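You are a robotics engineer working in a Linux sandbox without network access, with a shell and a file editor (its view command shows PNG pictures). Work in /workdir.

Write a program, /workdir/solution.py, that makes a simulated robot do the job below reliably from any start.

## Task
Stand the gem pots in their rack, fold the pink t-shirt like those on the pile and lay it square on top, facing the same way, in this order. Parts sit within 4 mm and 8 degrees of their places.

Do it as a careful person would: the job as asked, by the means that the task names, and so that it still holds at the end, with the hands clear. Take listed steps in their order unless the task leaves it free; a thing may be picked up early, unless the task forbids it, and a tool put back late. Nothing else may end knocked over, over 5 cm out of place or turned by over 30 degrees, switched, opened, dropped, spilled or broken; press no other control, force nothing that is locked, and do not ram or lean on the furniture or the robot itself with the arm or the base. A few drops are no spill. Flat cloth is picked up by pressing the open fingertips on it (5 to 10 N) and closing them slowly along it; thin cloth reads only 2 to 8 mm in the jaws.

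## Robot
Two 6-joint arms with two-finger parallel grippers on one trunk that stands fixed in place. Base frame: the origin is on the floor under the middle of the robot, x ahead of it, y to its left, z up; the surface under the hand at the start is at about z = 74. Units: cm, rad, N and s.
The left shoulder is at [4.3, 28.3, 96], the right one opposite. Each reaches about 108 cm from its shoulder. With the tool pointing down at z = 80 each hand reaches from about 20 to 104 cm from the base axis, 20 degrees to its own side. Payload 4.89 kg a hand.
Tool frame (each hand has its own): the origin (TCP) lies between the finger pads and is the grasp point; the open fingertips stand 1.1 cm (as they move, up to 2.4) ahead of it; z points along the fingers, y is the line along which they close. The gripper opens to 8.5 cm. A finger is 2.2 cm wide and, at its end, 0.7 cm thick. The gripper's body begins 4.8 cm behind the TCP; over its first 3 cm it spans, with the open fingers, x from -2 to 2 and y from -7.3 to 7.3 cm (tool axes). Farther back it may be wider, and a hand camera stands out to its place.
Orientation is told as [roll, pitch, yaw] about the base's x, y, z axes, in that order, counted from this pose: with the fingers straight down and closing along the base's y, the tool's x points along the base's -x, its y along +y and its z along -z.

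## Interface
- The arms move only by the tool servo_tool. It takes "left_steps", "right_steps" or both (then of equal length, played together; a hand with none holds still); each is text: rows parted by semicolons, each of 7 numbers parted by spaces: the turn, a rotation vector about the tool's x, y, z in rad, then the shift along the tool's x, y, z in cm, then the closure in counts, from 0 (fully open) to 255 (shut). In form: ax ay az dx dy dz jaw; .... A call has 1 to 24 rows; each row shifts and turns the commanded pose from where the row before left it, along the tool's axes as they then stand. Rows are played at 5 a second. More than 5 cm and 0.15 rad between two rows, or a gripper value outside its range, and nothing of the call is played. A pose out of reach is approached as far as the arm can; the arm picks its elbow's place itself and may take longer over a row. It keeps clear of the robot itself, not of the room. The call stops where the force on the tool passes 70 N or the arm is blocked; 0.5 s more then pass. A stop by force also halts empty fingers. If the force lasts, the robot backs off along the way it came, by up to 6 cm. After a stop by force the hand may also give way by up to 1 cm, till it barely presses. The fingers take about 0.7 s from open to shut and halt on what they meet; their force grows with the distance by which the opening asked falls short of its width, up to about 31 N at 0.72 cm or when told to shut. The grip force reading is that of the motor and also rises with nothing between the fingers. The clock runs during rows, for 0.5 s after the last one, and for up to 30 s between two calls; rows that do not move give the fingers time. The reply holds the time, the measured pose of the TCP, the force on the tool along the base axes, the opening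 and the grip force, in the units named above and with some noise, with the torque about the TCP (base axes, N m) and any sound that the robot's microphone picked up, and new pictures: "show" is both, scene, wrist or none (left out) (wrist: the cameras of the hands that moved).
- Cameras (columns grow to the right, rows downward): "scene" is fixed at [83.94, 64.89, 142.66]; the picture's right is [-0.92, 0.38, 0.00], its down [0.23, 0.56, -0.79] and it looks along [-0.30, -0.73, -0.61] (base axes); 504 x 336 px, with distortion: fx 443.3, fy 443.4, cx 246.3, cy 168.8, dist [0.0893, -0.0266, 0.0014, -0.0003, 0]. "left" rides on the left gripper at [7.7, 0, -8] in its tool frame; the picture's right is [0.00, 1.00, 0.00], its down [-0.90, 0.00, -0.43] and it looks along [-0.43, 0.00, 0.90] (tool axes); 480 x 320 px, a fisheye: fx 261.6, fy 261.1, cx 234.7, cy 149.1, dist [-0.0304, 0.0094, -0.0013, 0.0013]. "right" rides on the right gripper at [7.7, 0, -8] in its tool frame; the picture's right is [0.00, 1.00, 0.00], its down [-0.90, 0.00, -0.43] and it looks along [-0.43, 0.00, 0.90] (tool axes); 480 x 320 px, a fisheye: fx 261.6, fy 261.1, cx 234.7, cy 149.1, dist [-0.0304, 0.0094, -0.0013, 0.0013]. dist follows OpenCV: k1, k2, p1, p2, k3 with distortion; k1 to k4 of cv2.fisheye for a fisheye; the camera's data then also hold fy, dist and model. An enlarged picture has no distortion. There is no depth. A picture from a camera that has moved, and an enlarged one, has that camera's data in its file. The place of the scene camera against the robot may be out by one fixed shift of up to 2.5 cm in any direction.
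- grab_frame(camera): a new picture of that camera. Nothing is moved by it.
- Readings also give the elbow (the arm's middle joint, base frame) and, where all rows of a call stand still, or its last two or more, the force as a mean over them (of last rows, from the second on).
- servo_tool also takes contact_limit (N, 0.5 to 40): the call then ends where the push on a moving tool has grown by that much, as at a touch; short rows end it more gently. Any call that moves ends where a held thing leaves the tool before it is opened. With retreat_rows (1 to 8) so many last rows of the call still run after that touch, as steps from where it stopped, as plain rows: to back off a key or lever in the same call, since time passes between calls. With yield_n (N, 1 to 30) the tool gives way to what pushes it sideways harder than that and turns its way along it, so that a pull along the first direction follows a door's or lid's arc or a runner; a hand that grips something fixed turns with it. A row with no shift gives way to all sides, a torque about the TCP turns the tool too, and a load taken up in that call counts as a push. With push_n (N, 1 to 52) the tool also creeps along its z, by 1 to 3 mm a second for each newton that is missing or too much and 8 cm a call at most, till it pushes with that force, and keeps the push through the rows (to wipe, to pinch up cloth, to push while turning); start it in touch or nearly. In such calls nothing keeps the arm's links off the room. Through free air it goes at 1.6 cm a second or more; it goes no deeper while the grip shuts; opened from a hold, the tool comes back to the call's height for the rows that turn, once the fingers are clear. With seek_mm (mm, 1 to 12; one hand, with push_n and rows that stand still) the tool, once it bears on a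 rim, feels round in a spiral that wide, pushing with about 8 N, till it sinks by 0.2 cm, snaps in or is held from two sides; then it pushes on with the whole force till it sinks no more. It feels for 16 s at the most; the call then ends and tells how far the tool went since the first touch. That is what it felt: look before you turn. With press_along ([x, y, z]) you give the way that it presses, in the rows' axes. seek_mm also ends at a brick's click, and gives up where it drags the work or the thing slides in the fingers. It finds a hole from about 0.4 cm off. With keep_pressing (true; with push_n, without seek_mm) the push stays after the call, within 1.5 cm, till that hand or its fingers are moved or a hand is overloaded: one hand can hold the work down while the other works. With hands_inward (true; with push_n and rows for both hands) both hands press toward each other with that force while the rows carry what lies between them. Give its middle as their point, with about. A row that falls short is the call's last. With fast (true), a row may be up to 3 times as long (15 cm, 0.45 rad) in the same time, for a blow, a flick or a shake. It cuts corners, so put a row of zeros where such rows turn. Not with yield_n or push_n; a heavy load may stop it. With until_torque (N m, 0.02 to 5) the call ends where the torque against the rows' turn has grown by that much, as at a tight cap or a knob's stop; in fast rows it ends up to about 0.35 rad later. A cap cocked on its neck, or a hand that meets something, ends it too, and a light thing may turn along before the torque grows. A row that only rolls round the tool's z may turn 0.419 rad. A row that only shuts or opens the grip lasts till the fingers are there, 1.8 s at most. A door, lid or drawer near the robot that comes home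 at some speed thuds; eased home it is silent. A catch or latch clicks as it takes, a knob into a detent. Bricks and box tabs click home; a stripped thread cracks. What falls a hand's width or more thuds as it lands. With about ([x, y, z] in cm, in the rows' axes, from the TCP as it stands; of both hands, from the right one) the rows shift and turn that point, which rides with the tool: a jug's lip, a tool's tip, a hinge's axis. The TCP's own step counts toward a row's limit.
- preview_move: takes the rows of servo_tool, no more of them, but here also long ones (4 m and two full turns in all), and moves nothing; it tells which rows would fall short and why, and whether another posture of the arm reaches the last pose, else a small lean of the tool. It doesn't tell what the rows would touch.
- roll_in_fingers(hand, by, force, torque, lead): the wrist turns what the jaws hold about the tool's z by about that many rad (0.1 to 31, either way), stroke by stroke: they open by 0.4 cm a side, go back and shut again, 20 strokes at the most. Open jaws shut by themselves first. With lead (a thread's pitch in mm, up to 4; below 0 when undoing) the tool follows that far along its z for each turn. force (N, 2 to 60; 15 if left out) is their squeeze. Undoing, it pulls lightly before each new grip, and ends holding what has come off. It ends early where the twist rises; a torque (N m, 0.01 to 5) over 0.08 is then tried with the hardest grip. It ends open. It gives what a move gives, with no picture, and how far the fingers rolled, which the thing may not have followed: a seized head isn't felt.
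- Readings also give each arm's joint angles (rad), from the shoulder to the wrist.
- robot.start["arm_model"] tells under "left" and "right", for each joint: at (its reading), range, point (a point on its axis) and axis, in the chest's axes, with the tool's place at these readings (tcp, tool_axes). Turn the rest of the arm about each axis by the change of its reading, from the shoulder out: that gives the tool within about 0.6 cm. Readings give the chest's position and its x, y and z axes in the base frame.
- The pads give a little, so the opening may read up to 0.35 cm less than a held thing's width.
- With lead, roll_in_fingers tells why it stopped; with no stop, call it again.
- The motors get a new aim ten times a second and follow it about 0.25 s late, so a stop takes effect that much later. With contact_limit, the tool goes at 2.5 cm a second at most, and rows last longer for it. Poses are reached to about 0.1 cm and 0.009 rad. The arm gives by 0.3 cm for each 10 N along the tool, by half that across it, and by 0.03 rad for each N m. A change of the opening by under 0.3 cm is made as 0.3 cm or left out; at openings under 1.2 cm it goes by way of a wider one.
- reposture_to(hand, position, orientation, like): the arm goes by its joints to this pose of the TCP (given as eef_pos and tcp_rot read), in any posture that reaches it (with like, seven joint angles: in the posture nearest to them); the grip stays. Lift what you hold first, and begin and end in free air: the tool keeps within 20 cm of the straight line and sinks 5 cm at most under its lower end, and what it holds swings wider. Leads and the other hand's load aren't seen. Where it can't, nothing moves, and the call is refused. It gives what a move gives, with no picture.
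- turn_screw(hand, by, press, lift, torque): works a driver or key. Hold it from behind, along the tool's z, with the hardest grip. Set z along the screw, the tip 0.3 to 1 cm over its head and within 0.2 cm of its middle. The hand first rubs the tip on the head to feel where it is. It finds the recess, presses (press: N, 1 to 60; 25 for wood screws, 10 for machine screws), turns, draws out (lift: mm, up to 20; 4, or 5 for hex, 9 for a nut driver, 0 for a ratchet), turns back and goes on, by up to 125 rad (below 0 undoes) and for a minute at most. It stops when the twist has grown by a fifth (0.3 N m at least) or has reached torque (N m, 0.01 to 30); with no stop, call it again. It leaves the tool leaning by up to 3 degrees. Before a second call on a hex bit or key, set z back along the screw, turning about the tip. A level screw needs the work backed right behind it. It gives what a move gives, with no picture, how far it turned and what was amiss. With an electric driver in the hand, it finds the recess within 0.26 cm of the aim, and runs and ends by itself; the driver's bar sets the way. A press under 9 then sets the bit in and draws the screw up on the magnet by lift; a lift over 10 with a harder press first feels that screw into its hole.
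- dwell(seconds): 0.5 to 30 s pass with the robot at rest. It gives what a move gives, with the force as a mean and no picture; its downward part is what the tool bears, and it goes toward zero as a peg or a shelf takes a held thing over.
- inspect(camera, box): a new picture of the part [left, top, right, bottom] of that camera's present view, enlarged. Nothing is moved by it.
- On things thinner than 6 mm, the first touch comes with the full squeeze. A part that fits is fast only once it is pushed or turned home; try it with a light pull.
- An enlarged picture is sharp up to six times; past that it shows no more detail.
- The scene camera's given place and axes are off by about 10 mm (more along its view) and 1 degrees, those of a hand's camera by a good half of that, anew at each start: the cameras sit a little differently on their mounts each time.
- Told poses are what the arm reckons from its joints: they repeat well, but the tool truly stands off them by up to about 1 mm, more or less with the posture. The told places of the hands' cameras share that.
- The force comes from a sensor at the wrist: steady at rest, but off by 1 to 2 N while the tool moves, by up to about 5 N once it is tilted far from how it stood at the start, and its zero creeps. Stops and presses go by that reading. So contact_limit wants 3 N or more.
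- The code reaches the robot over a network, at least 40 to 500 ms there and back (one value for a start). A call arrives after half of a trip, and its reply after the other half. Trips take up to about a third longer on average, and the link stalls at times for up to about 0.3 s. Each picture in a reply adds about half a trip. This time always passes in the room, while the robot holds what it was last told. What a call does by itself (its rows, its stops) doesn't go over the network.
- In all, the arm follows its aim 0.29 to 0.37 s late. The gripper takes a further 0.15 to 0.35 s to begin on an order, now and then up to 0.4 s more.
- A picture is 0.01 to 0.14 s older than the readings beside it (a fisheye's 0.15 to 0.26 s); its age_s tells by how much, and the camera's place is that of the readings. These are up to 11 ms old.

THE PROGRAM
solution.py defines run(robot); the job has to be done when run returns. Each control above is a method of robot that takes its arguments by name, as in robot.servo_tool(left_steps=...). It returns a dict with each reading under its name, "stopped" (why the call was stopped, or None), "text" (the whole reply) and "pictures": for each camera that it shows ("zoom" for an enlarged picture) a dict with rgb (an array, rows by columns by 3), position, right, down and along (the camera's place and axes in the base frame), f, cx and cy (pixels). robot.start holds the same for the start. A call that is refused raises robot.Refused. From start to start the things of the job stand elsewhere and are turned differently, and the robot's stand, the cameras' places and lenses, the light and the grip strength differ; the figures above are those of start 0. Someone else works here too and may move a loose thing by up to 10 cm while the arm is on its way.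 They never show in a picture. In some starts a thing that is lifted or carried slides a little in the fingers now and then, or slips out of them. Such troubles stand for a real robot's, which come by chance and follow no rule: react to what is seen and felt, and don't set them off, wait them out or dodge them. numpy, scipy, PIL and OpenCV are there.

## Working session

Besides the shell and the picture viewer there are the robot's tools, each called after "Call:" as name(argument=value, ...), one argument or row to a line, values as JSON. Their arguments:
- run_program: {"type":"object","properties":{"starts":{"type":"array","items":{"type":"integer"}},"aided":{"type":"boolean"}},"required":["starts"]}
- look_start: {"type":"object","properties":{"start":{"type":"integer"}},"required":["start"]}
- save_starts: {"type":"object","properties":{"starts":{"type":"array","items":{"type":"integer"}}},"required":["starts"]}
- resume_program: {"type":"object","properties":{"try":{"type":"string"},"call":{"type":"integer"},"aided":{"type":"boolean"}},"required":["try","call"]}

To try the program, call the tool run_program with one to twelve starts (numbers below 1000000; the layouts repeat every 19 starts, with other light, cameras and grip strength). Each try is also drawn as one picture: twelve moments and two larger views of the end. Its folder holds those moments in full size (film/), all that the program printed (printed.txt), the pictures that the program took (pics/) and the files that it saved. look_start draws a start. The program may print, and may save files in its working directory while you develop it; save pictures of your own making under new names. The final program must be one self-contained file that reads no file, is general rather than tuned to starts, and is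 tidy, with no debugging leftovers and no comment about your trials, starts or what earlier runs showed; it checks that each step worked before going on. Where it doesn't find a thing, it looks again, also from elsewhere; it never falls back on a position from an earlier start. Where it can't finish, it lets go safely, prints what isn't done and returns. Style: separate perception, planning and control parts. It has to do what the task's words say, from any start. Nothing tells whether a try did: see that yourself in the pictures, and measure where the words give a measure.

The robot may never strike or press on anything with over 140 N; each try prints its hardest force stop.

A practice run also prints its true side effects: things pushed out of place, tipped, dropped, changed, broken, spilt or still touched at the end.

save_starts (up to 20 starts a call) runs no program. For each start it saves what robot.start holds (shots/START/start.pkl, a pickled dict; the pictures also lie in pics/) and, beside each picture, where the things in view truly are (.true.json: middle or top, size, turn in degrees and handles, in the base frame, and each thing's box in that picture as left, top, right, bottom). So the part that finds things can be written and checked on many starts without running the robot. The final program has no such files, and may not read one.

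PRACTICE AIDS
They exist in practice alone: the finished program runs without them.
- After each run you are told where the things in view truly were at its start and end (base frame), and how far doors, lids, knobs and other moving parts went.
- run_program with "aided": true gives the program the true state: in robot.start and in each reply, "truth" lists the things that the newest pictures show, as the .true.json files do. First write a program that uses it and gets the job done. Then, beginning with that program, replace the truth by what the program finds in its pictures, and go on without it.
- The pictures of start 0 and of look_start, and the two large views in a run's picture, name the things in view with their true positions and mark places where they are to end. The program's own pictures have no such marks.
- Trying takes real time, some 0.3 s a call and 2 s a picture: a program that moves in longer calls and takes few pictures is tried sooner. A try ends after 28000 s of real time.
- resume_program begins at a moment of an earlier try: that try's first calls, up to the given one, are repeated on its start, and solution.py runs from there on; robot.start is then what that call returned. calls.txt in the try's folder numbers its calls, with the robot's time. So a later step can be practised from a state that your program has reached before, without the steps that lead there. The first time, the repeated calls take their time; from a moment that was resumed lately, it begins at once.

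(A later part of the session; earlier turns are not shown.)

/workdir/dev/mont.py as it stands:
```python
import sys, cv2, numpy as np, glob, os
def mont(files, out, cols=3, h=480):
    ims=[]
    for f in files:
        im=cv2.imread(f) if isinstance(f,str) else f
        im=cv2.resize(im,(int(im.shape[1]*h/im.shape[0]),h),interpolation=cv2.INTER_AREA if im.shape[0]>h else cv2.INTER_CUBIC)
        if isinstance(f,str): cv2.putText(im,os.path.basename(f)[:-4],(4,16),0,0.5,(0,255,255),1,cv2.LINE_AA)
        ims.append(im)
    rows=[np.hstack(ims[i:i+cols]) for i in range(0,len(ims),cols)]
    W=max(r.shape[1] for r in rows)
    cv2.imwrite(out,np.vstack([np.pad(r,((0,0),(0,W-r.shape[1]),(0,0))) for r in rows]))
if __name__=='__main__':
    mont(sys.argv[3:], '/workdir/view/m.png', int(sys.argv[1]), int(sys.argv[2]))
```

Call:
run_program(
  starts=[1,2,3,4,5,6,7,8,9,11,12,14],
)

```text
start 1: the program ran to its end; ended at 221 s after 117 calls; force stops 0; side effects: none; picture: runs/016_start1/film.png
truly, at the start (base frame, cm): pot rack middle [71.0, -20.5, 74.8], turned 82.0 degrees; gem pot middle [64.9, 0.6, 75.9], turned 32.0 degrees; gem pot middle [35.1, 0.8, 75.9], turned 138.0 degrees; gem pot middle [43.8, -3.4, 75.9], turned -127.0 degrees; pink t-shirt middle [48.5, 21.6, 76.6], its own corners (two of the hem, then the upper outer ends) [[50.0, 20.5, 74.1], [48.2, 26.9, 74.1], [47.1, 30.9, 74.5], [52.9, 12.7, 74.1]], the middle of its top edge [51.4, 32.7, 74.1], 24% lying open; folded green t-shirt middle [46.2, -27.1, 77.1], turned -90.0 degrees; folded white t-shirt middle [47.2, -26.8, 75.0], turned -92.0 degrees; wide petal ring middle [55.8, -46.7, 75.1], turned -90.0 degrees; wide petal ring middle [40.8, -46.7, 75.1],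 turned -80.0 degrees; leaf pair middle [57.8, -58.0, 74.6], turned 0.0 degrees
truly, at the end (base frame, cm): pot rack middle [71.0, -20.5, 74.8], turned 82.0 degrees; gem pot middle [72.0, -13.9, 76.5], turned 26.0 degrees; gem pot middle [70.0, -27.3, 76.5], turned 133.0 degrees; gem pot middle [71.0, -20.5, 76.5], turned -132.0 degrees; pink t-shirt middle [72.5, 16.0, 74.8], its own corners (two of the hem, then the upper outer ends) [[53.5, 32.4, 75.2], [51.8, 1.8, 74.5], [82.2, -5.5, 74.9], [79.5, 34.6, 74.7]], the middle of its top edge [82.4, 12.9, 74.2], 71% lying open; wide petal ring middle [40.8, -46.7, 75.1], turned -80.0 degrees; wide petal ring middle [55.8, -46.7, 75.1], turned -90.0 degrees; wide petal ring middle [40.9, -60.6, 75.1], turned -60.0 degrees; folded green t-shirt middle [46.2, -27.1, 77.1], turned -90.0 degrees; leaf pair middle [57.8, -58.0, 74.6], turned 0.0 degrees; folded white t-shirt middle [47.2, -26.8, 75.0], turned -92.0 degrees; stamen ring middle [37.8, -71.5, 74.5], turned -90.0 degrees

start 2: the program ran to its end; ended at 205 s after 102 calls; force stops 0; side effects: none; picture: runs/016_start2/film.png
truly, at the start (base frame, cm): pot rack middle [84.9, -14.4, 74.8], turned 65.0 degrees; gem pot middle [50.1, 0.0, 75.9], turned -82.0 degrees; gem pot middle [64.5, 8.8, 75.9], turned 142.0 degrees; gem pot middle [58.1, 0.8, 75.9], turned -136.0 degrees; pink t-shirt middle [64.8, 27.7, 76.6], its own corners (two of the hem, then the upper outer ends) [[66.4, 26.9, 74.1], [63.7, 33.0, 74.1], [61.8, 36.8, 74.5], [70.6, 19.7, 74.1]], the middle of its top edge [65.9, 39.2, 74.1], 24% lying open; folded green t-shirt middle [51.6, -20.3, 77.1], turned -83.0 degrees; folded white t-shirt middle [52.8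, -19.4, 75.0], turned -86.0 degrees; wide petal ring middle [45.8, -41.7, 75.1], turned -80.0 degrees; wide petal ring middle [60.8, -41.7, 75.1], turned -90.0 degrees
truly, at the end (base frame, cm): pot rack middle [84.9, -14.4, 74.8], turned 65.0 degrees; gem pot middle [82.0, -20.6, 76.5], turned -105.0 degrees; gem pot middle [87.8, -8.4, 76.5], turned 84.0 degrees; gem pot middle [84.9, -14.5, 76.5], turned -159.0 degrees; pink t-shirt middle [83.8, 22.6, 75.1], its own corners (two of the hem, then the upper outer ends) [[68.4, 22.3, 74.2], [86.4, 3.4, 74.2], [88.8, 2.7, 74.9], [84.4, 44.1, 75.8]], the middle of its top edge [96.5, 23.7, 74.3], 53% lying open; wide petal ring middle [45.8, -41.7, 75.1], turned -80.0 degrees; wide petal ring middle [45.9, -55.6, 75.1], turned -60.0 degrees; wide petal ring middle [60.8, -41.7, 75.1], turned -90.0 degrees; stamen ring middle [42.8, -66.5, 74.5], turned -90.0 degrees; leaf pair middle [62.8, -53.0, 74.6], turned 0.0 degrees; folded green t-shirt middle [51.6, -20.3, 77.1], turned -83.0 degrees; folded white t-shirt middle [52.8, -19.4, 75.0], turned -86.0 degrees

start 3: the program ran to its end; ended at 180 s after 104 calls; force stops 0; side effects: none; picture: runs/016_start3/film.png
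truly, at the start (base frame, cm): pot rack middle [91.7, -30.8, 74.8], turned 70.0 degrees; gem pot middle [60.7, -20.4, 75.9], turned 85.0 degrees; gem pot middle [72.7, -7.9, 75.9], turned 117.0 degrees; gem pot middle [81.7, -15.2, 75.9], turned 74.0 degrees; pink t-shirt middle [64.0, 16.8, 76.6], its own corners (two of the hem, then the upper outer ends) [[65.6, 15.7, 74.1], [63.7, 22.1, 74.1], [62.4, 26.1, 74.5], [68.7, 8.1, 74.1]], the middle of its top edge [66.7, 27.9, 74.1], 24% lying open; folded green t-shirt middle [57.7, -35.9, 77.1], turned -89.0 degrees; folded white t-shirt middle [58.7, -35.5, 75.0], turned -92.0 degrees; wide petal ring middle [65.8, -56.7, 75.1], turned -90.0 degrees; wide petal ring middle [50.8, -56.7, 75.1], turned -80.0 degrees; leaf pair middle [67.8, -68.0, 74.6], turned 0.0 degrees
truly, at the end (base frame, cm): pot rack middle [91.7, -30.8, 74.8], turned 70.0 degrees; gem pot middle [89.3, -37.1, 76.5], turned 126.0 degrees; gem pot middle [91.7, -30.7, 76.5], turned 89.0 degrees; gem pot middle [94.0, -24.4, 76.5], turned -12.0 degrees; pink t-shirt middle [87.3, 3.5, 75.4], its own corners (two of the hem, then the upper outer ends) [[71.4, 5.3, 74.2], [89.0, -11.0, 74.5], [93.6, -14.3, 74.9], [89.0, 24.8, 76.1]], the middle of its top edge [92.6, 3.7, 74.3], 43% lying open; wide petal ring middle [50.8, -56.7, 75.1], turned -80.0 degrees; folded green t-shirt middle [57.7, -35.9, 77.1], turned -89.0 degrees; folded white t-shirt middle [58.7, -35.5, 75.0], turned -92.0 degrees; wide petal ring middle [65.8, -56.7, 75.1], turned -90.0 degrees; wide petal ring middle [50.9, -70.6, 75.1], turned -60.0 degrees
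truly, parts that move: light switch rocker turns from -7 (shut) to 7 (open) degrees: 7 at the start, 7 to 7 on the way, 7 at the end

start 4: the program ran to its end; ended at 202 s after 117 calls; force stops 0; side effects: none; picture: runs/016_start4/film.png
truly, at the start (base frame, cm): pot rack middle [80.0, -18.5, 74.8], turned 45.0 degrees; gem pot middle [49.5, -4.3, 75.9], turned 144.0 degrees; gem pot middle [57.3, -3.9, 75.9], turned 146.0 degrees; gem pot middle [34.1, 1.9, 75.9], turned 108.0 degrees; pink t-shirt middle [55.1, 27.7, 76.6], its own corners (two of the hem, then the upper outer ends) [[57.0, 27.5, 74.1], [52.2, 32.1, 74.1], [49.0, 34.9, 74.5], [63.6, 22.5, 74.1]], the middle of its top edge [51.9, 38.7, 74.1], 24% lying open; folded green t-shirt middle [42.0, -22.4, 77.1], turned -87.0 degrees; folded white t-shirt middle [43.1, -21.8, 75.0], turned -90.0 degrees; wide petal ring middle [50.8, -41.7, 75.1], turned -90.0 degrees; wide petal ring middle [35.8, -41.7, 75.1], turned -80.0 degrees; leaf pair middle [52.8, -53.0, 74.6], turned 0.0 degrees
truly, at the end (base frame, cm): pot rack middle [80.0, -18.5, 74.8], turned 45.0 degrees; gem pot middle [75.1, -23.3, 76.5], turned 98.0 degrees; gem pot middle [79.8, -18.4, 76.5], turned 100.0 degrees; gem pot middle [84.7, -13.6, 76.5], turned 66.0 degrees; pink t-shirt middle [69.3, 15.4, 74.8], its own corners (two of the hem, then the upper outer ends) [[50.5, 31.3, 74.5], [48.6, 2.5, 74.4], [79.1, -7.2, 74.1], [76.4, 34.0, 75.7]], the middle of its top edge [80.2, 12.7, 74.2], 73% lying open; wide petal ring middle [50.8, -41.7, 75.1], turned -90.0 degrees; wide petal ring middle [35.8, -41.7, 75.1], turned -80.0 degrees; leaf pair middle [52.8, -53.0, 74.6], turned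 0.0 degrees; wide petal ring middle [35.9, -55.6, 75.1], turned -60.0 degrees; folded green t-shirt middle [42.0, -22.4, 77.1], turned -87.0 degrees; stamen ring middle [32.8, -66.5, 74.5], turned -90.0 degrees; folded white t-shirt middle [43.1, -21.8, 75.0], turned -90.0 degrees; stem planter middle [51.8, -76.5, 84.7], turned -90.0 degrees
truly, parts that move: light switch rocker turns from -7 (shut) to 7 (open) degrees: 7 at the start, 7 to 7 on the way, 7 at the end

start 5: the program ran to its end; ended at 221 s after 104 calls; force stops 0; side effects: none; picture: runs/016_start5/film.png
truly, at the start (base frame, cm): pot rack middle [86.4, -13.0, 74.8], turned -61.0 degrees; gem pot middle [45.2, 3.2, 75.9], turned 139.0 degrees; gem pot middle [58.0, -4.5, 75.9], turned 166.0 degrees; gem pot middle [67.2, -4.5, 75.9], turned 102.0 degrees; pink t-shirt middle [69.0, 13.6, 76.6], its own corners (two of the hem, then the upper outer ends) [[70.8, 13.1, 74.1], [66.8, 18.5, 74.1], [64.3, 21.8, 74.5], [76.3, 7.0, 74.1]], the middle of its top edge [67.7, 25.0, 74.1], 24% lying open; folded green t-shirt middle [54.5, -26.7, 77.1], turned -94.0 degrees; folded white t-shirt middle [55.5, -26.8, 75.0], turned -97.0 degrees
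truly, at the end (base frame, cm): pot rack middle [86.4, -13.0, 74.8], turned -61.0 degrees; gem pot middle [89.8, -19.0, 76.5], turned -152.0 degrees; gem pot middle [83.1, -7.2, 76.5], turned -165.0 degrees; gem pot middle [86.4, -13.2, 76.5], turned 131.0 degrees; pink t-shirt middle [82.8, 23.5, 74.9], its own corners (two of the hem, then the upper outer ends) [[90.6, -2.2, 74.9], [70.3, 11.0, 75.4], [69.6, 42.0, 75.1], [79.2, 23.0, 74.1]], the middle of its top edge [91.3, 41.1, 74.2], 62% lying open; wide petal ring middle [50.8, -51.7, 75.1], turned -80.0 degrees; folded green t-shirt middle [54.5, -26.7, 77.1], turned -94.0 degrees; wide petal ring middle [50.9, -65.6, 75.1], turned -60.0 degrees; wide petal ring middle [65.8, -51.7, 75.1], turned -90.0 degrees; folded white t-shirt middle [55.5, -26.8, 75.0], turned -97.0 degrees; leaf pair middle [67.8, -63.0, 74.6], turned 0.0 degrees; stamen ring middle [47.8, -76.5, 74.5], turned -90.0 degrees
truly, parts that move: light switch rocker turns from -7 (shut) to 7 (open) degrees: 7 at the start, 7 to 7 on the way, 7 at the end

start 6: the program ran to its end; ended at 205 s after 106 calls; force stops 0; side effects: none; picture: runs/016_start6/film.png
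truly, at the start (base frame, cm): pot rack middle [77.4, -12.3, 74.8], turned 31.0 degrees; gem pot middle [33.8, -5.9, 75.9], turned -173.0 degrees; gem pot middle [60.2, 4.9, 75.9], turned -4.0 degrees; gem pot middle [45.3, -3.7, 75.9], turned -49.0 degrees; pink t-shirt middle [46.6, 22.2, 76.6], its own corners (two of the hem, then the upper outer ends) [[48.2, 21.2, 74.1], [45.9, 27.5, 74.1], [44.4, 31.4, 74.5], [51.8, 13.8, 74.1]], the middle of its top edge [48.6, 33.5, 74.1], 24% lying open; folded green t-shirt middle [41.5, -24.6, 77.1], turned -100.0 degrees; folded white t-shirt middle [42.4, -24.9, 75.0], turned -102.0 degrees; wide petal ring middle [50.8, -46.7, 75.1], turned -90.0 degrees
truly, at the end (base frame, cm): pot rack middle [77.4, -12.3, 74.8], turned 31.0 degrees; gem pot middle [83.2, -9.0, 76.5], turned 130.0 degrees; gem pot middle [71.6, -16.0, 76.5], turned -61.0 degrees; gem pot middle [77.3, -12.3, 76.5], turned -106.0 degrees; pink t-shirt middle [69.7, 20.9, 74.8], its own corners (two of the hem, then the upper outer ends) [[50.4, 37.8, 74.4], [49.0, 8.1, 74.9], [77.7, -2.0, 75.0], [76.5, 39.7, 76.0]], the middle of its top edge [84.4, 19.6, 74.2], 78% lying open; wide petal ring middle [50.8, -46.7, 75.1], turned -90.0 degrees; wide petal ring middle [35.8, -46.7, 75.1], turned -80.0 degrees; leaf pair middle [52.8, -58.0, 74.6], turned 0.0 degrees; wide petal ring middle [35.9, -60.6, 75.1], turned -60.0 degrees; folded green t-shirt middle [41.5, -24.6, 77.1], turned -100.0 degrees; folded white t-shirt middle [42.4, -24.9, 75.0], turned -102.0 degrees; stamen ring middle [32.8, -71.5, 74.5], turned -90.0 degrees
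truly, parts that move: light switch rocker turns from -7 (shut) to 7 (open) degrees: 7 at the start, 7 to 7 on the way, 7 at the end

start 7: the program ran to its end; ended at 273 s after 124 calls; force stops 0; side effects: none; picture: runs/016_start7/film.png
truly, at the start (base frame, cm): pot rack middle [88.4, -16.6, 74.8], turned -37.0 degrees; gem pot middle [41.2, -12.2, 75.9], turned -154.0 degrees; gem pot middle [46.7, -4.7, 75.9], turned 108.0 degrees; gem pot middle [65.3, -20.2, 75.9], turned 58.0 degrees; pink t-shirt middle [65.8, 11.0, 76.6], its own corners (two of the hem, then the upper outer ends) [[67.7, 11.1, 74.1], [62.2, 14.9, 74.1], [58.7, 17.3, 74.5], [74.9, 7.0, 74.1]], the middle of its top edge [61.0, 21.4, 74.1], 24% lying open; folded green t-shirt middle [51.8, -36.1, 77.1], turned -90.0 degrees; folded white t-shirt middle [52.8, -35.9, 75.0], turned -92.0 degrees; wide petal ring middle [60.8, -56.6, 75.1], turned -90.0 degrees; wide petal ring middle [45.9, -56.6, 75.1], turned -80.0 degrees
truly, at the end (base frame, cm): pot rack middle [88.4, -16.6, 74.8], turned -37.0 degrees; gem pot middle [88.3, -16.6, 76.5], turned -96.0 degrees; gem pot middle [83.0, -12.5, 76.5], turned 159.0 degrees; gem pot middle [93.8, -20.7, 76.5], turned 164.0 degrees; pink t-shirt middle [79.8, 20.1, 74.9], its own corners (two of the hem, then the upper outer ends) [[87.8, -5.2, 75.5], [66.3, 5.9, 75.0], [66.5, 34.8, 74.3], [75.0, 20.6, 74.2]], the middle of its top edge [87.7, 39.7, 75.1], 60% lying open; folded green t-shirt middle [51.8, -36.1, 77.1], turned -90.0 degrees; wide petal ring middle [45.9, -56.6, 75.1], turned -80.0 degrees; folded white t-shirt middle [52.8, -35.9, 75.0], turned -92.0 degrees; wide petal ring middle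 [60.8, -56.6, 75.1], turned -90.0 degrees; wide petal ring middle [45.9, -70.6, 75.1], turned -60.0 degrees; leaf pair middle [62.8, -68.0, 74.6], turned 0.0 degrees
truly, parts that move: light switch rocker turns from -7 (shut) to 7 (open) degrees: 7 at the start, 7 to 7 on the way, 7 at the end

start 8: the program ran to its end; ended at 211 s after 101 calls; force stops 0; side effects: none; picture: runs/016_start8/film.png
truly, at the start (base frame, cm): pot rack middle [84.1, -14.9, 74.8], turned 3.0 degrees; gem pot middle [53.9, 16.4, 75.9], turned -12.0 degrees; gem pot middle [66.2, 10.8, 75.9], turned 171.0 degrees; gem pot middle [51.4, 0.1, 75.9], turned -41.0 degrees; pink t-shirt middle [68.7, 30.6, 76.6], its own corners (two of the hem, then the upper outer ends) [[70.5, 30.0, 74.1], [66.9, 35.7, 74.1], [64.6, 39.2, 74.5], [75.5, 23.5, 74.1]], the middle of its top edge [68.3, 42.1, 74.1], 24% lying open; folded green t-shirt middle [57.2, -23.2, 77.1], turned -83.0 degrees; folded white t-shirt middle [58.3, -22.3, 75.0], turned -86.0 degrees; wide petal ring middle [65.8, -41.7, 75.1], turned -90.0 degrees; wide petal ring middle [50.8, -41.7, 75.1], turned -80.0 degrees
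truly, at the end (base frame, cm): pot rack middle [84.1, -14.9, 74.8], turned 3.0 degrees; gem pot middle [90.8, -14.6, 76.5], turned -98.0 degrees; gem pot middle [84.1, -14.9, 76.5], turned 85.0 degrees; gem pot middle [77.2, -15.3, 76.5], turned -127.0 degrees; pink t-shirt middle [84.1, 16.8, 74.7], its own corners (two of the hem, then the upper outer ends) [[64.3, 33.0, 75.2], [62.6, 3.3, 74.5], [94.1, -6.0, 75.0], [91.2, 35.3, 74.7]], the middle of its top edge [97.8, 13.8, 74.2], 79% lying open; wide petal ring middle [50.8, -41.7, 75.1], turned -80.0 degrees; wide petal ring middle [50.9, -55.6, 75.1], turned -60.0 degrees; stamen ring middle [47.8, -66.5, 74.5], turned -90.0 degrees; wide petal ring middle [65.8, -41.7, 75.1], turned -90.0 degrees; folded green t-shirt middle [57.2, -23.2, 77.1], turned -83.0 degrees; leaf pair middle [67.8, -53.0, 74.6], turned 0.0 degrees; folded white t-shirt middle [58.3, -22.3, 75.0], turned -86.0 degrees

start 9: the program ran to its end; ended at 239 s after 119 calls; force stops 0; side effects: none; picture: runs/016_start9/film.png
truly, at the start (base frame, cm): pot rack middle [80.8, -5.1, 74.8], turned 94.0 degrees; gem pot middle [48.5, 15.7, 75.9], turned -167.0 degrees; gem pot middle [68.7, 1.7, 75.9], turned -115.0 degrees; gem pot middle [55.6, 3.7, 75.9], turned 53.0 degrees; pink t-shirt middle [65.0, 30.4, 76.6], its own corners (two of the hem, then the upper outer ends) [[66.7, 29.6, 74.1], [63.9, 35.7, 74.1], [62.0, 39.5, 74.5], [70.8, 22.5, 74.1]], the middle of its top edge [66.1, 41.9, 74.1], 24% lying open; folded green t-shirt middle [50.5, -15.8, 77.1], turned -89.0 degrees; folded white t-shirt middle [51.5, -15.4, 75.0], turned -92.0 degrees; wide petal ring middle [60.8, -36.7, 75.1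], turned -90.0 degrees; wide petal ring middle [45.8, -36.7, 75.1], turned -80.0 degrees
truly, at the end (base frame, cm): pot rack middle [80.8, -5.1, 74.8], turned 94.0 degrees; gem pot middle [81.4, -11.7, 76.5], turned -162.0 degrees; gem pot middle [80.9, -4.9, 76.5], turned -103.0 degrees; gem pot middle [80.4, 1.6, 76.5], turned 59.0 degrees; pink t-shirt middle [78.0, 30.8, 74.9], its own corners (two of the hem, then the upper outer ends) [[59.4, 45.5, 74.2], [58.4, 17.3, 74.3], [87.7, 10.4, 74.2], [85.1, 49.5, 75.8]], the middle of its top edge [84.4, 28.0, 74.2], 68% lying open; wide petal ring middle [45.9, -50.6, 75.1], turned -60.0 degrees; wide petal ring middle [45.8, -36.7, 75.1], turned -80.0 degrees; stamen ring middle [42.8, -61.5, 74.5], turned -90.0 degrees; leaf pair middle [62.8, -48.0, 74.6], turned 0.0 degrees; wide petal ring middle [60.8, -36.7, 75.1], turned -90.0 degrees; stem planter middle [61.8, -71.5, 84.7], turned -90.0 degrees; folded green t-shirt middle [50.5, -15.8, 77.1], turned -89.0 degrees

start 11: the program ran to its end; ended at 217 s after 104 calls; force stops 0; side effects: none; picture: runs/016_start11/film.png
truly, at the start (base frame, cm): pot rack middle [75.7, 9.1, 74.8], turned 92.0 degrees; gem pot middle [44.9, 21.5, 75.9], turned 72.0 degrees; gem pot middle [58.0, 6.6, 75.9], turned 44.0 degrees; gem pot middle [49.0, 12.5, 75.9], turned -60.0 degrees; pink t-shirt middle [61.2, 36.1, 76.6], its own corners (two of the hem, then the upper outer ends) [[63.0, 36.1, 74.1], [57.8, 40.2, 74.1], [54.5, 42.8, 74.5], [70.0, 31.6, 74.1]], the middle of its top edge [56.9, 46.8, 74.1], 24% lying open; folded green t-shirt middle [50.6, -13.2, 77.1], turned -90.0 degrees; folded white t-shirt middle [51.6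, -12.9, 75.0], turned -92.0 degrees; wide petal ring middle [60.8, -36.7, 75.1], turned -90.0 degrees; wide petal ring middle [45.8, -36.7, 75.1], turned -80.0 degrees
truly, at the end (base frame, cm): pot rack middle [75.7, 9.1, 74.8], turned 92.0 degrees; gem pot middle [75.8, 2.4, 76.5], turned 72.0 degrees; gem pot middle [75.6, 9.1, 76.5], turned 44.0 degrees; gem pot middle [75.6, 16.0, 76.5], turned -60.0 degrees; pink t-shirt middle [78.4, 45.3, 74.7], its own corners (two of the hem, then the upper outer ends) [[62.7, 64.5, 75.1], [54.7, 36.1, 74.2], [82.9, 21.2, 74.8], [88.6, 62.3, 76.0]], the middle of its top edge [89.6, 40.0, 74.4], 75% lying open; wide petal ring middle [45.9, -50.6, 75.1], turned -60.0 degrees; wide petal ring middle [45.8, -36.7, 75.1], turned -80.0 degrees; stamen ring middle [42.8, -61.5, 74.5], turned -90.0 degrees; leaf pair middle [62.8, -48.0, 74.6], turned 0.0 degrees; wide petal ring middle [60.8, -36.7, 75.1], turned -90.0 degrees; stem planter middle [61.8, -71.5, 84.7], turned -90.0 degrees

start 12: the program ran to its end; ended at 218 s after 103 calls; force stops 0; side effects: none; picture: runs/016_start12/film.png
truly, at the start (base frame, cm): pot rack middle [91.8, -13.0, 74.8], turned -128.0 degrees; gem pot middle [48.3, 0.6, 75.9], turned -92.0 degrees; gem pot middle [54.9, -7.7, 75.9], turned 162.0 degrees; gem pot middle [77.8, -10.2, 75.9], turned -22.0 degrees; pink t-shirt middle [66.0, 12.1, 76.6], its own corners (two of the hem, then the upper outer ends) [[67.4, 10.9, 74.1], [66.3, 17.5, 74.1], [65.5, 21.6, 74.5], [69.7, 3.0, 74.1]], the middle of its top edge [70.0, 22.9, 74.1], 24% lying open; folded green t-shirt middle [59.7, -31.1, 77.1], turned -96.0 degrees; folded white t-shirt middle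 [60.7, -31.4, 75.0], turned -99.0 degrees; wide petal ring middle [65.8, -51.7, 75.1], turned -90.0 degrees; wide petal ring middle [50.8, -51.7, 75.1], turned -80.0 degrees
truly, at the end (base frame, cm): pot rack middle [91.8, -13.0, 74.8], turned -128.0 degrees; gem pot middle [96.0, -7.7, 76.5], turned -86.0 degrees; gem pot middle [91.8, -13.0, 76.5], turned 128.0 degrees; gem pot middle [87.5, -18.5, 76.5], turned -56.0 degrees; pink t-shirt middle [83.1, 24.8, 74.6], its own corners (two of the hem, then the upper outer ends) [[62.8, 40.5, 75.1], [61.8, 10.3, 74.5], [91.8, 1.3, 74.5], [88.8, 43.9, 76.0]], the middle of its top edge [99.4, 23.7, 74.3], 81% lying open; wide petal ring middle [50.8, -51.7, 75.1], turned -80.0 degrees; folded green t-shirt middle [59.7, -31.1, 77.1], turned -96.0 degrees; wide petal ring middle [50.9, -65.6, 75.1], turned -60.0 degrees; wide petal ring middle [65.8, -51.7, 75.1], turned -90.0 degrees; folded white t-shirt middle [60.7, -31.4, 75.0], turned -99.0 degrees; leaf pair middle [67.8, -63.0, 74.6], turned 0.0 degrees; stamen ring middle [47.8, -76.5, 74.5], turned -90.0 degrees
truly, parts that move: light switch rocker turns from -7 (shut) to 7 (open) degrees: 7 at the start, 7 to 7 on the way, 7 at the end

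start 14: the program ran to its end; ended at 206 s after 105 calls; force stops 0; side effects: none; picture: runs/016_start14/film.png
truly, at the start (base frame, cm): pot rack middle [81.9, -6.4, 74.8], turned -73.0 degrees; gem pot middle [46.1, -2.2, 75.9], turned 35.0 degrees; gem pot middle [57.8, -13.8, 75.9], turned 168.0 degrees; gem pot middle [96.5, -23.2, 75.9], turned -54.0 degrees; pink t-shirt middle [58.8, 15.3, 76.6], its own corners (two of the hem, then the upper outer ends) [[60.3, 14.2, 74.1], [58.8, 20.7, 74.1], [57.8, 24.8, 74.5], [62.8, 6.3, 74.1]], the middle of its top edge [62.3, 26.3, 74.1], 24% lying open; folded green t-shirt middle [57.7, -32.1, 77.1], turned -83.0 degrees; folded white t-shirt middle [58.8, -31.2, 75.0], turned -85.0 degrees; wide petal ring middle [50.8, -51.7, 75.1], turned -80.0 degrees; wide petal ring middle [65.8, -51.7, 75.1], turned -90.0 degrees
truly, at the end (base frame, cm): pot rack middle [81.9, -6.4, 74.8], turned -73.0 degrees; gem pot middle [80.0, 0.3, 76.5], turned 51.0 degrees; gem pot middle [82.0, -6.2, 76.5], turned -175.0 degrees; gem pot middle [84.0, -12.9, 76.5], turned -38.0 degrees; pink t-shirt middle [84.7, 27.1, 75.1], its own corners (two of the hem, then the upper outer ends) [[67.9, 29.0, 74.2], [87.4, 9.7, 74.2], [89.3, 8.6, 74.8], [86.0, 48.6, 76.4]], the middle of its top edge [97.8, 28.5, 74.3], 54% lying open; wide petal ring middle [50.8, -51.7, 75.1], turned -80.0 degrees; folded green t-shirt middle [57.7, -32.1, 77.1], turned -83.0 degrees; wide petal ring middle [50.9, -65.6, 75.1], turned -60.0 degrees; folded white t-shirt middle [58.8, -31.2, 75.0], turned -85.0 degrees; wide petal ring middle [65.8, -51.7, 75.1], turned -90.0 degrees; leaf pair middle [67.8, -63.0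, 74.6], turned 0.0 degrees; stamen ring middle [47.8, -76.5, 74.5], turned -90.0 degrees
```

```bash
cd /workdir; R="1 2 3 4 5 6 7 8 9 11 12 14"; for s in $R; do f=runs/016_start$s/log.txt; echo $s stops $(grep -c STOP $f) $(grep -E 'Pots:|Shirt:|Trace' $f | cut -c1-100) liddz $(grep ' lid ' $f | tail -3 | sed 's/.*dz //; s/dxy//') $(grep tauten $f | sed 's/.*= ({l:\([0-9.]*\).*/hw \1/') $(grep find_hem $f | sed 's/.*= //') $(grep print_area $f | sed 's/.*= //') $(tail -1 $f); done; python3 dev/mont.py 6 300 $(for s in $R; do echo runs/016_start$s/c02.png runs/016_start$s/c03.png; done)
```

```text
1 stops 3 100 132 Pots: no pot is between the fingers liddz -0.69 -0.66 -0.26 hw 20.48 ((94.36 14.71 3.09) 0.22) 22.40 221 1042 END
2 stops 3 liddz -0.62 -0.18 -0.42 hw 20.67 ((108.44 37.51 -2.49) 0.93) 27.92 204 952 END
3 stops 3 liddz -0.17 -0.27 -0.05 hw 19.21 ((112.15 18.18 -2.51) 1.05) 19.52 180 1049 END
4 stops 3 93 122 Pots: no pot is between the fingers liddz -0.68 -0.53 -0.15 hw 20.58 ((90.79 14.50 3.09) 0.29) 25.20 202 855 END
5 stops 2 liddz -0.35 -0.02 -0.51 hw 21.68 ((102.55 37.01 -2.23) 1.47) 0.00 220 1076 END
6 stops 3 liddz -0.53 -0.67 -0.14 hw 20.88 ((90.72 19.92 3.09) 0.31) 21.76 204 953 END
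7 stops 6 119 151 Pots: no pot is between the fingers liddz -0.29 -0.43 -0.22 hw 22.58 ((101.09 30.81 -2.30) 1.53) 0.00 272 1143 END
8 stops 3 liddz -0.35 -0.22 -0.05 hw 20.96 ((105.11 15.90 3.09) 0.27) 26.08 210 981 END
9 stops 3 50 60 Pots: no pot is between the fingers liddz -0.29 -0.60 -0.01 hw 19.47 ((100.21 30.38 3.12) 0.26) 15.72 238 1077 END
11 stops 3 liddz -0.49 -0.54 -0.15 hw 20.65 ((98.81 38.74 2.85) 0.23) 26.20 217 1090 END
12 stops 0 liddz -0.43 -0.46 -0.33 hw 20.57 ((104.22 24.27 3.12) 0.21) 20.92 217 1056 END
14 stops 2 liddz -0.83 -0.33 -0.75 hw 19.36 ((108.97 42.92 -2.49) 0.93) 28.96 205 1174 END
```

View /workdir/view/m.png

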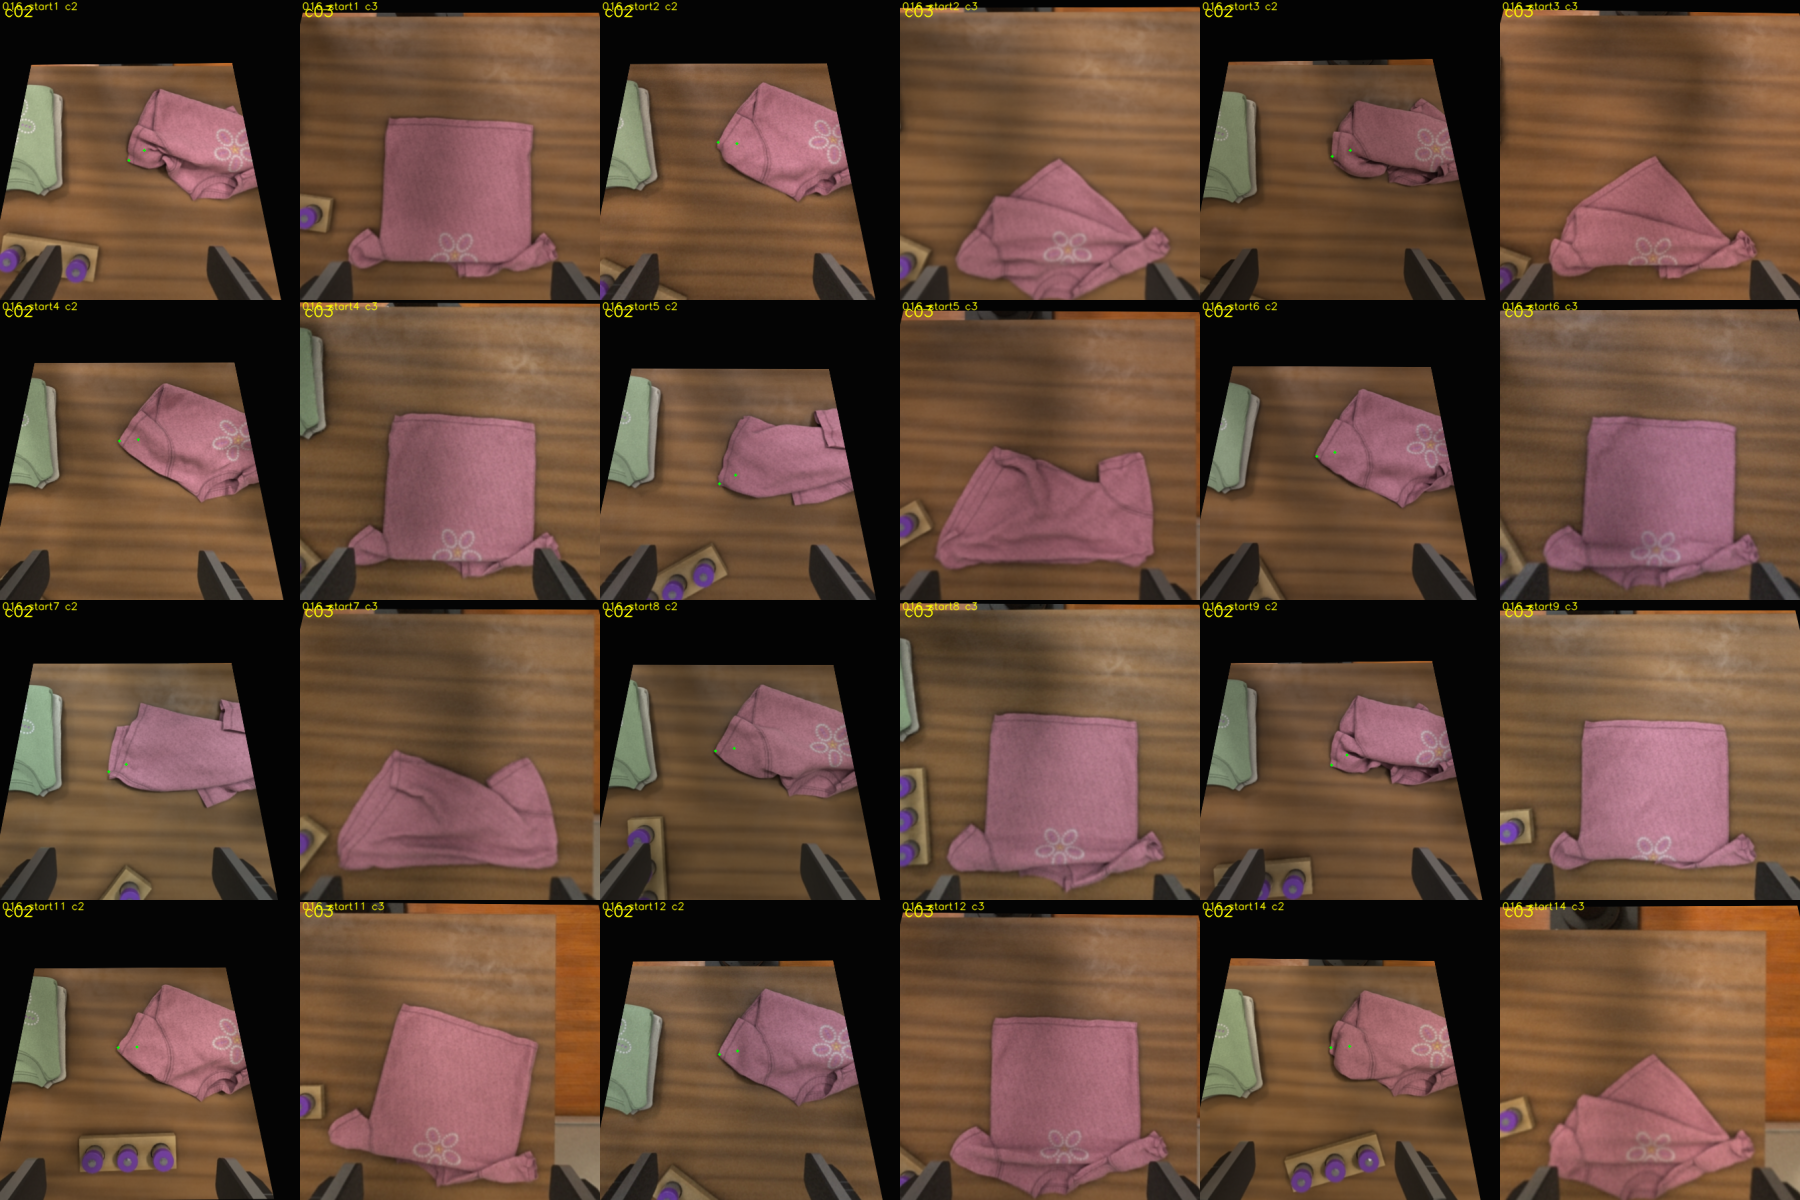

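```bash
cd /workdir; for s in 12 7; do grep -E 'sight_pot|STOP|rack \(|TEXT| lid |aim_at|Pots' runs/016_start$s/log.txt | sed 's/stopped in row/../; s/\[45.0[0-9]*, -*4[67].[0-9]*, 10[78].[0-9]*\] F\[[^]]*\] o8.5[0-9]//' | cut -c1-150; done; for s in 1 4 9; do grep -B3 -A3 'Pots:' runs/016_start$s/log.txt | cut -c1-150; done
```

```text
   40    48 < inspect_rack () = (0 1 2) 
   40    48 rack (91.96 -12.85 0.91) seated err []
   43    52  < sight_pot (  [77.28 -9.71] 7.00) = ([ 78.   -10.14] 77.01 True) 
   54    65   lid ([ 91.03 -20.29] 84.97 True) dz -0.31 dxy [0.03 0.18]
   54    65  < aim_at_well ( 0 right -0.60 0.00) = [ 87.71 -18.5   78.94] 
   67    81  lid ([ 87.74 -18.35] 77.57 True) dz -0.36 dxy 
   67    81 < inspect_rack () = (1 2) 
   67    81 rack (91.94 -12.85 0.91) seated err [[-0.02, -0.13]]
   71    85  < sight_pot (  [54.91 -7.55] 7.00) = ([55.13 -7.59] 77.00 True) 
   84   102   lid ([ 93.46 -13.72] 85.01 True) dz -0.23 dxy [-0.06  0.24]
   84   102  < aim_at_well ( 1 right -0.60 0.15) = [ 92.   -13.17  78.86] 
   97   117  lid ([ 92.09 -12.87] 77.50 True) dz -0.43 dxy 
   97   117  lid ([ 87.74 -18.35] 77.61 True) dz -0.32 dxy 
   97   117 < inspect_rack () = (2) 
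   97   117 rack (91.93 -12.86 0.91) seated err [[0.15, -0.02], [-0.01, -0.13]]
  101   123  < sight_pot (  [48.45  0.61] 7.00) = ([48.61  0.67] 77.00 True) 
  114   140   lid ([95.99 -7.36] 85.01 True) dz -0.19 dxy [-0.19  0.07]
  114   140  < aim_at_well ( 2 right 0.10 0.30) = [96.33 -7.56 78.82] 
  127   154  lid ([96.29 -7.52] 77.50 True) dz -0.43 dxy 
  127   154  lid ([ 92.09 -12.88] 77.47 True) dz -0.46 dxy 
  127   154  lid ([ 87.74 -18.36] 77.60 True) dz -0.33 dxy 
  127   154 < inspect_rack () = () 
  127   154 rack (91.93 -12.87 0.91) seated err [[0.18, -0.02], [0.16, -0.02], [-0.01, -0.14]]
  206  1037  TEXT 
   41    52 < inspect_rack () = (0 1 2) 
   41    52 rack (88.46 -16.58 2.49) seated err []
   46    58  < sight_pot (  [46.71 -4.68] 7.00) = ([46.74 -4.57] 77.16 True) 
   59    77   lid ([85.46 -9.2 ] 85.03 False) dz -0.14 dxy [-0.08  0.09]
   59    77  < aim_at_well ( 2 right 0.90 0.00) = [ 83.   -12.45  78.63] 
   66    85  STOP .. 9 (right hand): the force [44.92, 47.03, 107.86] F[0.2, 0.6, -0.2] o8.51 | [83.02, -12.44, 78.68] F[0.1, 0.0, 1.2] o3.96
   73    94  lid ([ 82.98 -12.26] 77.55 True) dz -0.38 dxy 
   73    94 < inspect_rack () = (0 1) 
   73    94 rack (88.45 -16.57 2.50) seated err [[-0.05, 0.21]]
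   78   100  < sight_pot (  [ 41.28 -12.14] 7.00) = ([ 41.28 -12.08] 77.20 True) 
   91   119   lid ([ 90.48 -13.07] 85.25 False) dz -0.10 dxy [-0.12  0.05]
   91   119  < aim_at_well ( 1 right 1.00 0.00) = [ 88.42 -16.55  78.63] 
  100   130  STOP .. 8 (right hand): the force [44.93, 47.03, 107.86] F[0.0, 0.7, -0.7] o8.51 | [88.36, -16.56, 78.67] F[0.1, 0.6, 0.8] o3.96
  107   139  lid ([ 82.98 -12.26] 77.55 True) dz -0.38 dxy 
  107   139  lid ([ 88.39 -16.52] 77.71 True) dz -0.22 dxy 
  107   139 < inspect_rack () = (0) 
  107   139 rack (88.46 -16.58 2.50) seated err [[-0.05, 0.22], [-0.07, 0.06]]
  112   144  < sight_pot (  [ 65.56 -21.27] 7.00) = ([ 65.35 -20.09] 77.20 True) 
  119   151 Pots: no pot is between the fingers
  125   160  lid ([ 82.97 -12.24] 77.51 True) dz -0.42 dxy 
  125   160  lid ([ 88.38 -16.51] 77.71 True) dz -0.22 dxy 
  125   160 < inspect_rack () = (0) 
  125   160 rack (88.45 -16.57 2.49) seated err [[-0.06, 0.23], [-0.08, 0.06]]
  136   174  < sight_pot (  [ 58.37 -20.57] 7.00) = ([ 58.74 -20.91] 77.18 True) 
  149   192   lid ([ 94.99 -19.11] 85.17 False) dz -0.03 dxy [-0.07  0.13]
  149   192  < aim_at_well ( 0 right 0.90 0.15) = [ 93.86 -20.66  78.63] 
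  156   200  STOP .. 6 (right hand): the force [44.99, 46.97, 107.9] F[0.5, 0.8, -0.3] o8.51 | [93.88, -20.68, 79.58] F[-0.1, -0.1, 1.3] o3.96
  161   206  STOP .. 5 (right hand): the force [44.99, 46.97, 107.9] F[0.5, 0.7, -0.3] o8.51 | [94.06, -20.64, 79.71] F[0.3, 0.2, 1.0] o3.96
  166   213  STOP .. 5 (right hand): the force [44.99, 46.97, 107.9] F[0.3, 0.5, -0.1] o8.51 | [93.75, -20.42, 79.71] F[0.1, 0.6, 1.3] o3.96
  171   222  STOP .. 8 (right hand): the force [44.99, 46.97, 107.9] F[0.6, 0.6, -0.6] o8.51 | [93.72, -20.81, 78.63] F[-0.1, 0.7, 1.0] o3.96
  178   230  lid ([ 93.89 -20.66] 77.64 True) dz -0.29 dxy 
  178   230  lid ([ 82.97 -12.24] 77.50 True) dz -0.43 dxy 
  178   230  lid ([ 88.38 -16.51] 77.71 True) dz -0.22 dxy 
  178   230 < inspect_rack () = () 
  178   230 rack (88.45 -16.57 2.49) seated err [[0.01, 0.0], [-0.05, 0.23], [-0.08, 0.06]]
   90   121 rack (70.99 -20.52 1.43) seated err [[0.03, 0.03], [-0.01, -0.02]]
   90   121  < plan_pot ( [35.12  0.79] [ 70.01 -27.24] ([ 72.   -13.75] [ 70.98 -20.53])) = (right 0.00 0.00 -0.10) 
   94   126  < sight_pot (  [35.12  0.79] 7.00) = ([35.17  0.73] 77.01 True) 
  100   132 Pots: no pot is between the fingers
  108   142  lid ([ 71.99 -13.77] 77.27 True) dz -0.66 dxy 
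  108   142  lid ([ 70.97 -20.54] 77.66 True) dz -0.27 dxy 
  108   142 < inspect_rack () = (0) 
   84   111 rack (79.90 -18.48 0.79) seated err [[-0.17, -0.16], [-0.17, 0.09]]
   84   111  < plan_pot ( [34.06  1.93] [ 84.69 -13.66] ([ 74.93 -23.47] [ 79.73 -18.4 ])) = (right 0.00 0.00 -0.80) 
   88   116  < sight_pot (  [34.06  1.93] 7.00) = ([34.06  1.96] 77.16 True) 
   93   122 Pots: no pot is between the fingers
  100   130  lid ([ 74.95 -23.44] 77.27 True) dz -0.66 dxy 
  100   130  lid ([ 79.74 -18.37] 77.75 True) dz -0.18 dxy 
  100   130 < inspect_rack () = (2) 
   36    46 rack (80.78 -4.97 1.65) seated err []
   36    46  < plan_pot ( [68.74  1.92] [80.23  1.8 ] ([55.6   3.77] [48.45 15.62])) = (left 0.00 0.00 0.10) 
   44    55  < sight_pot (  [68.74  1.92] 7.00) = ([68.84  1.81] 77.11 True) 
   50    60 Pots: no pot is between the fingers
   63    75 < inspect_rack () = (0 1 2) 
   63    75 rack (80.77 -4.98 1.65) seated err []
   66    80  < plan_pot ( [55.7   3.83] [80.21  1.8 ] ([70.14  9.75] [48.51 15.67])) = (left 0.00 0.00 0.10) 
```

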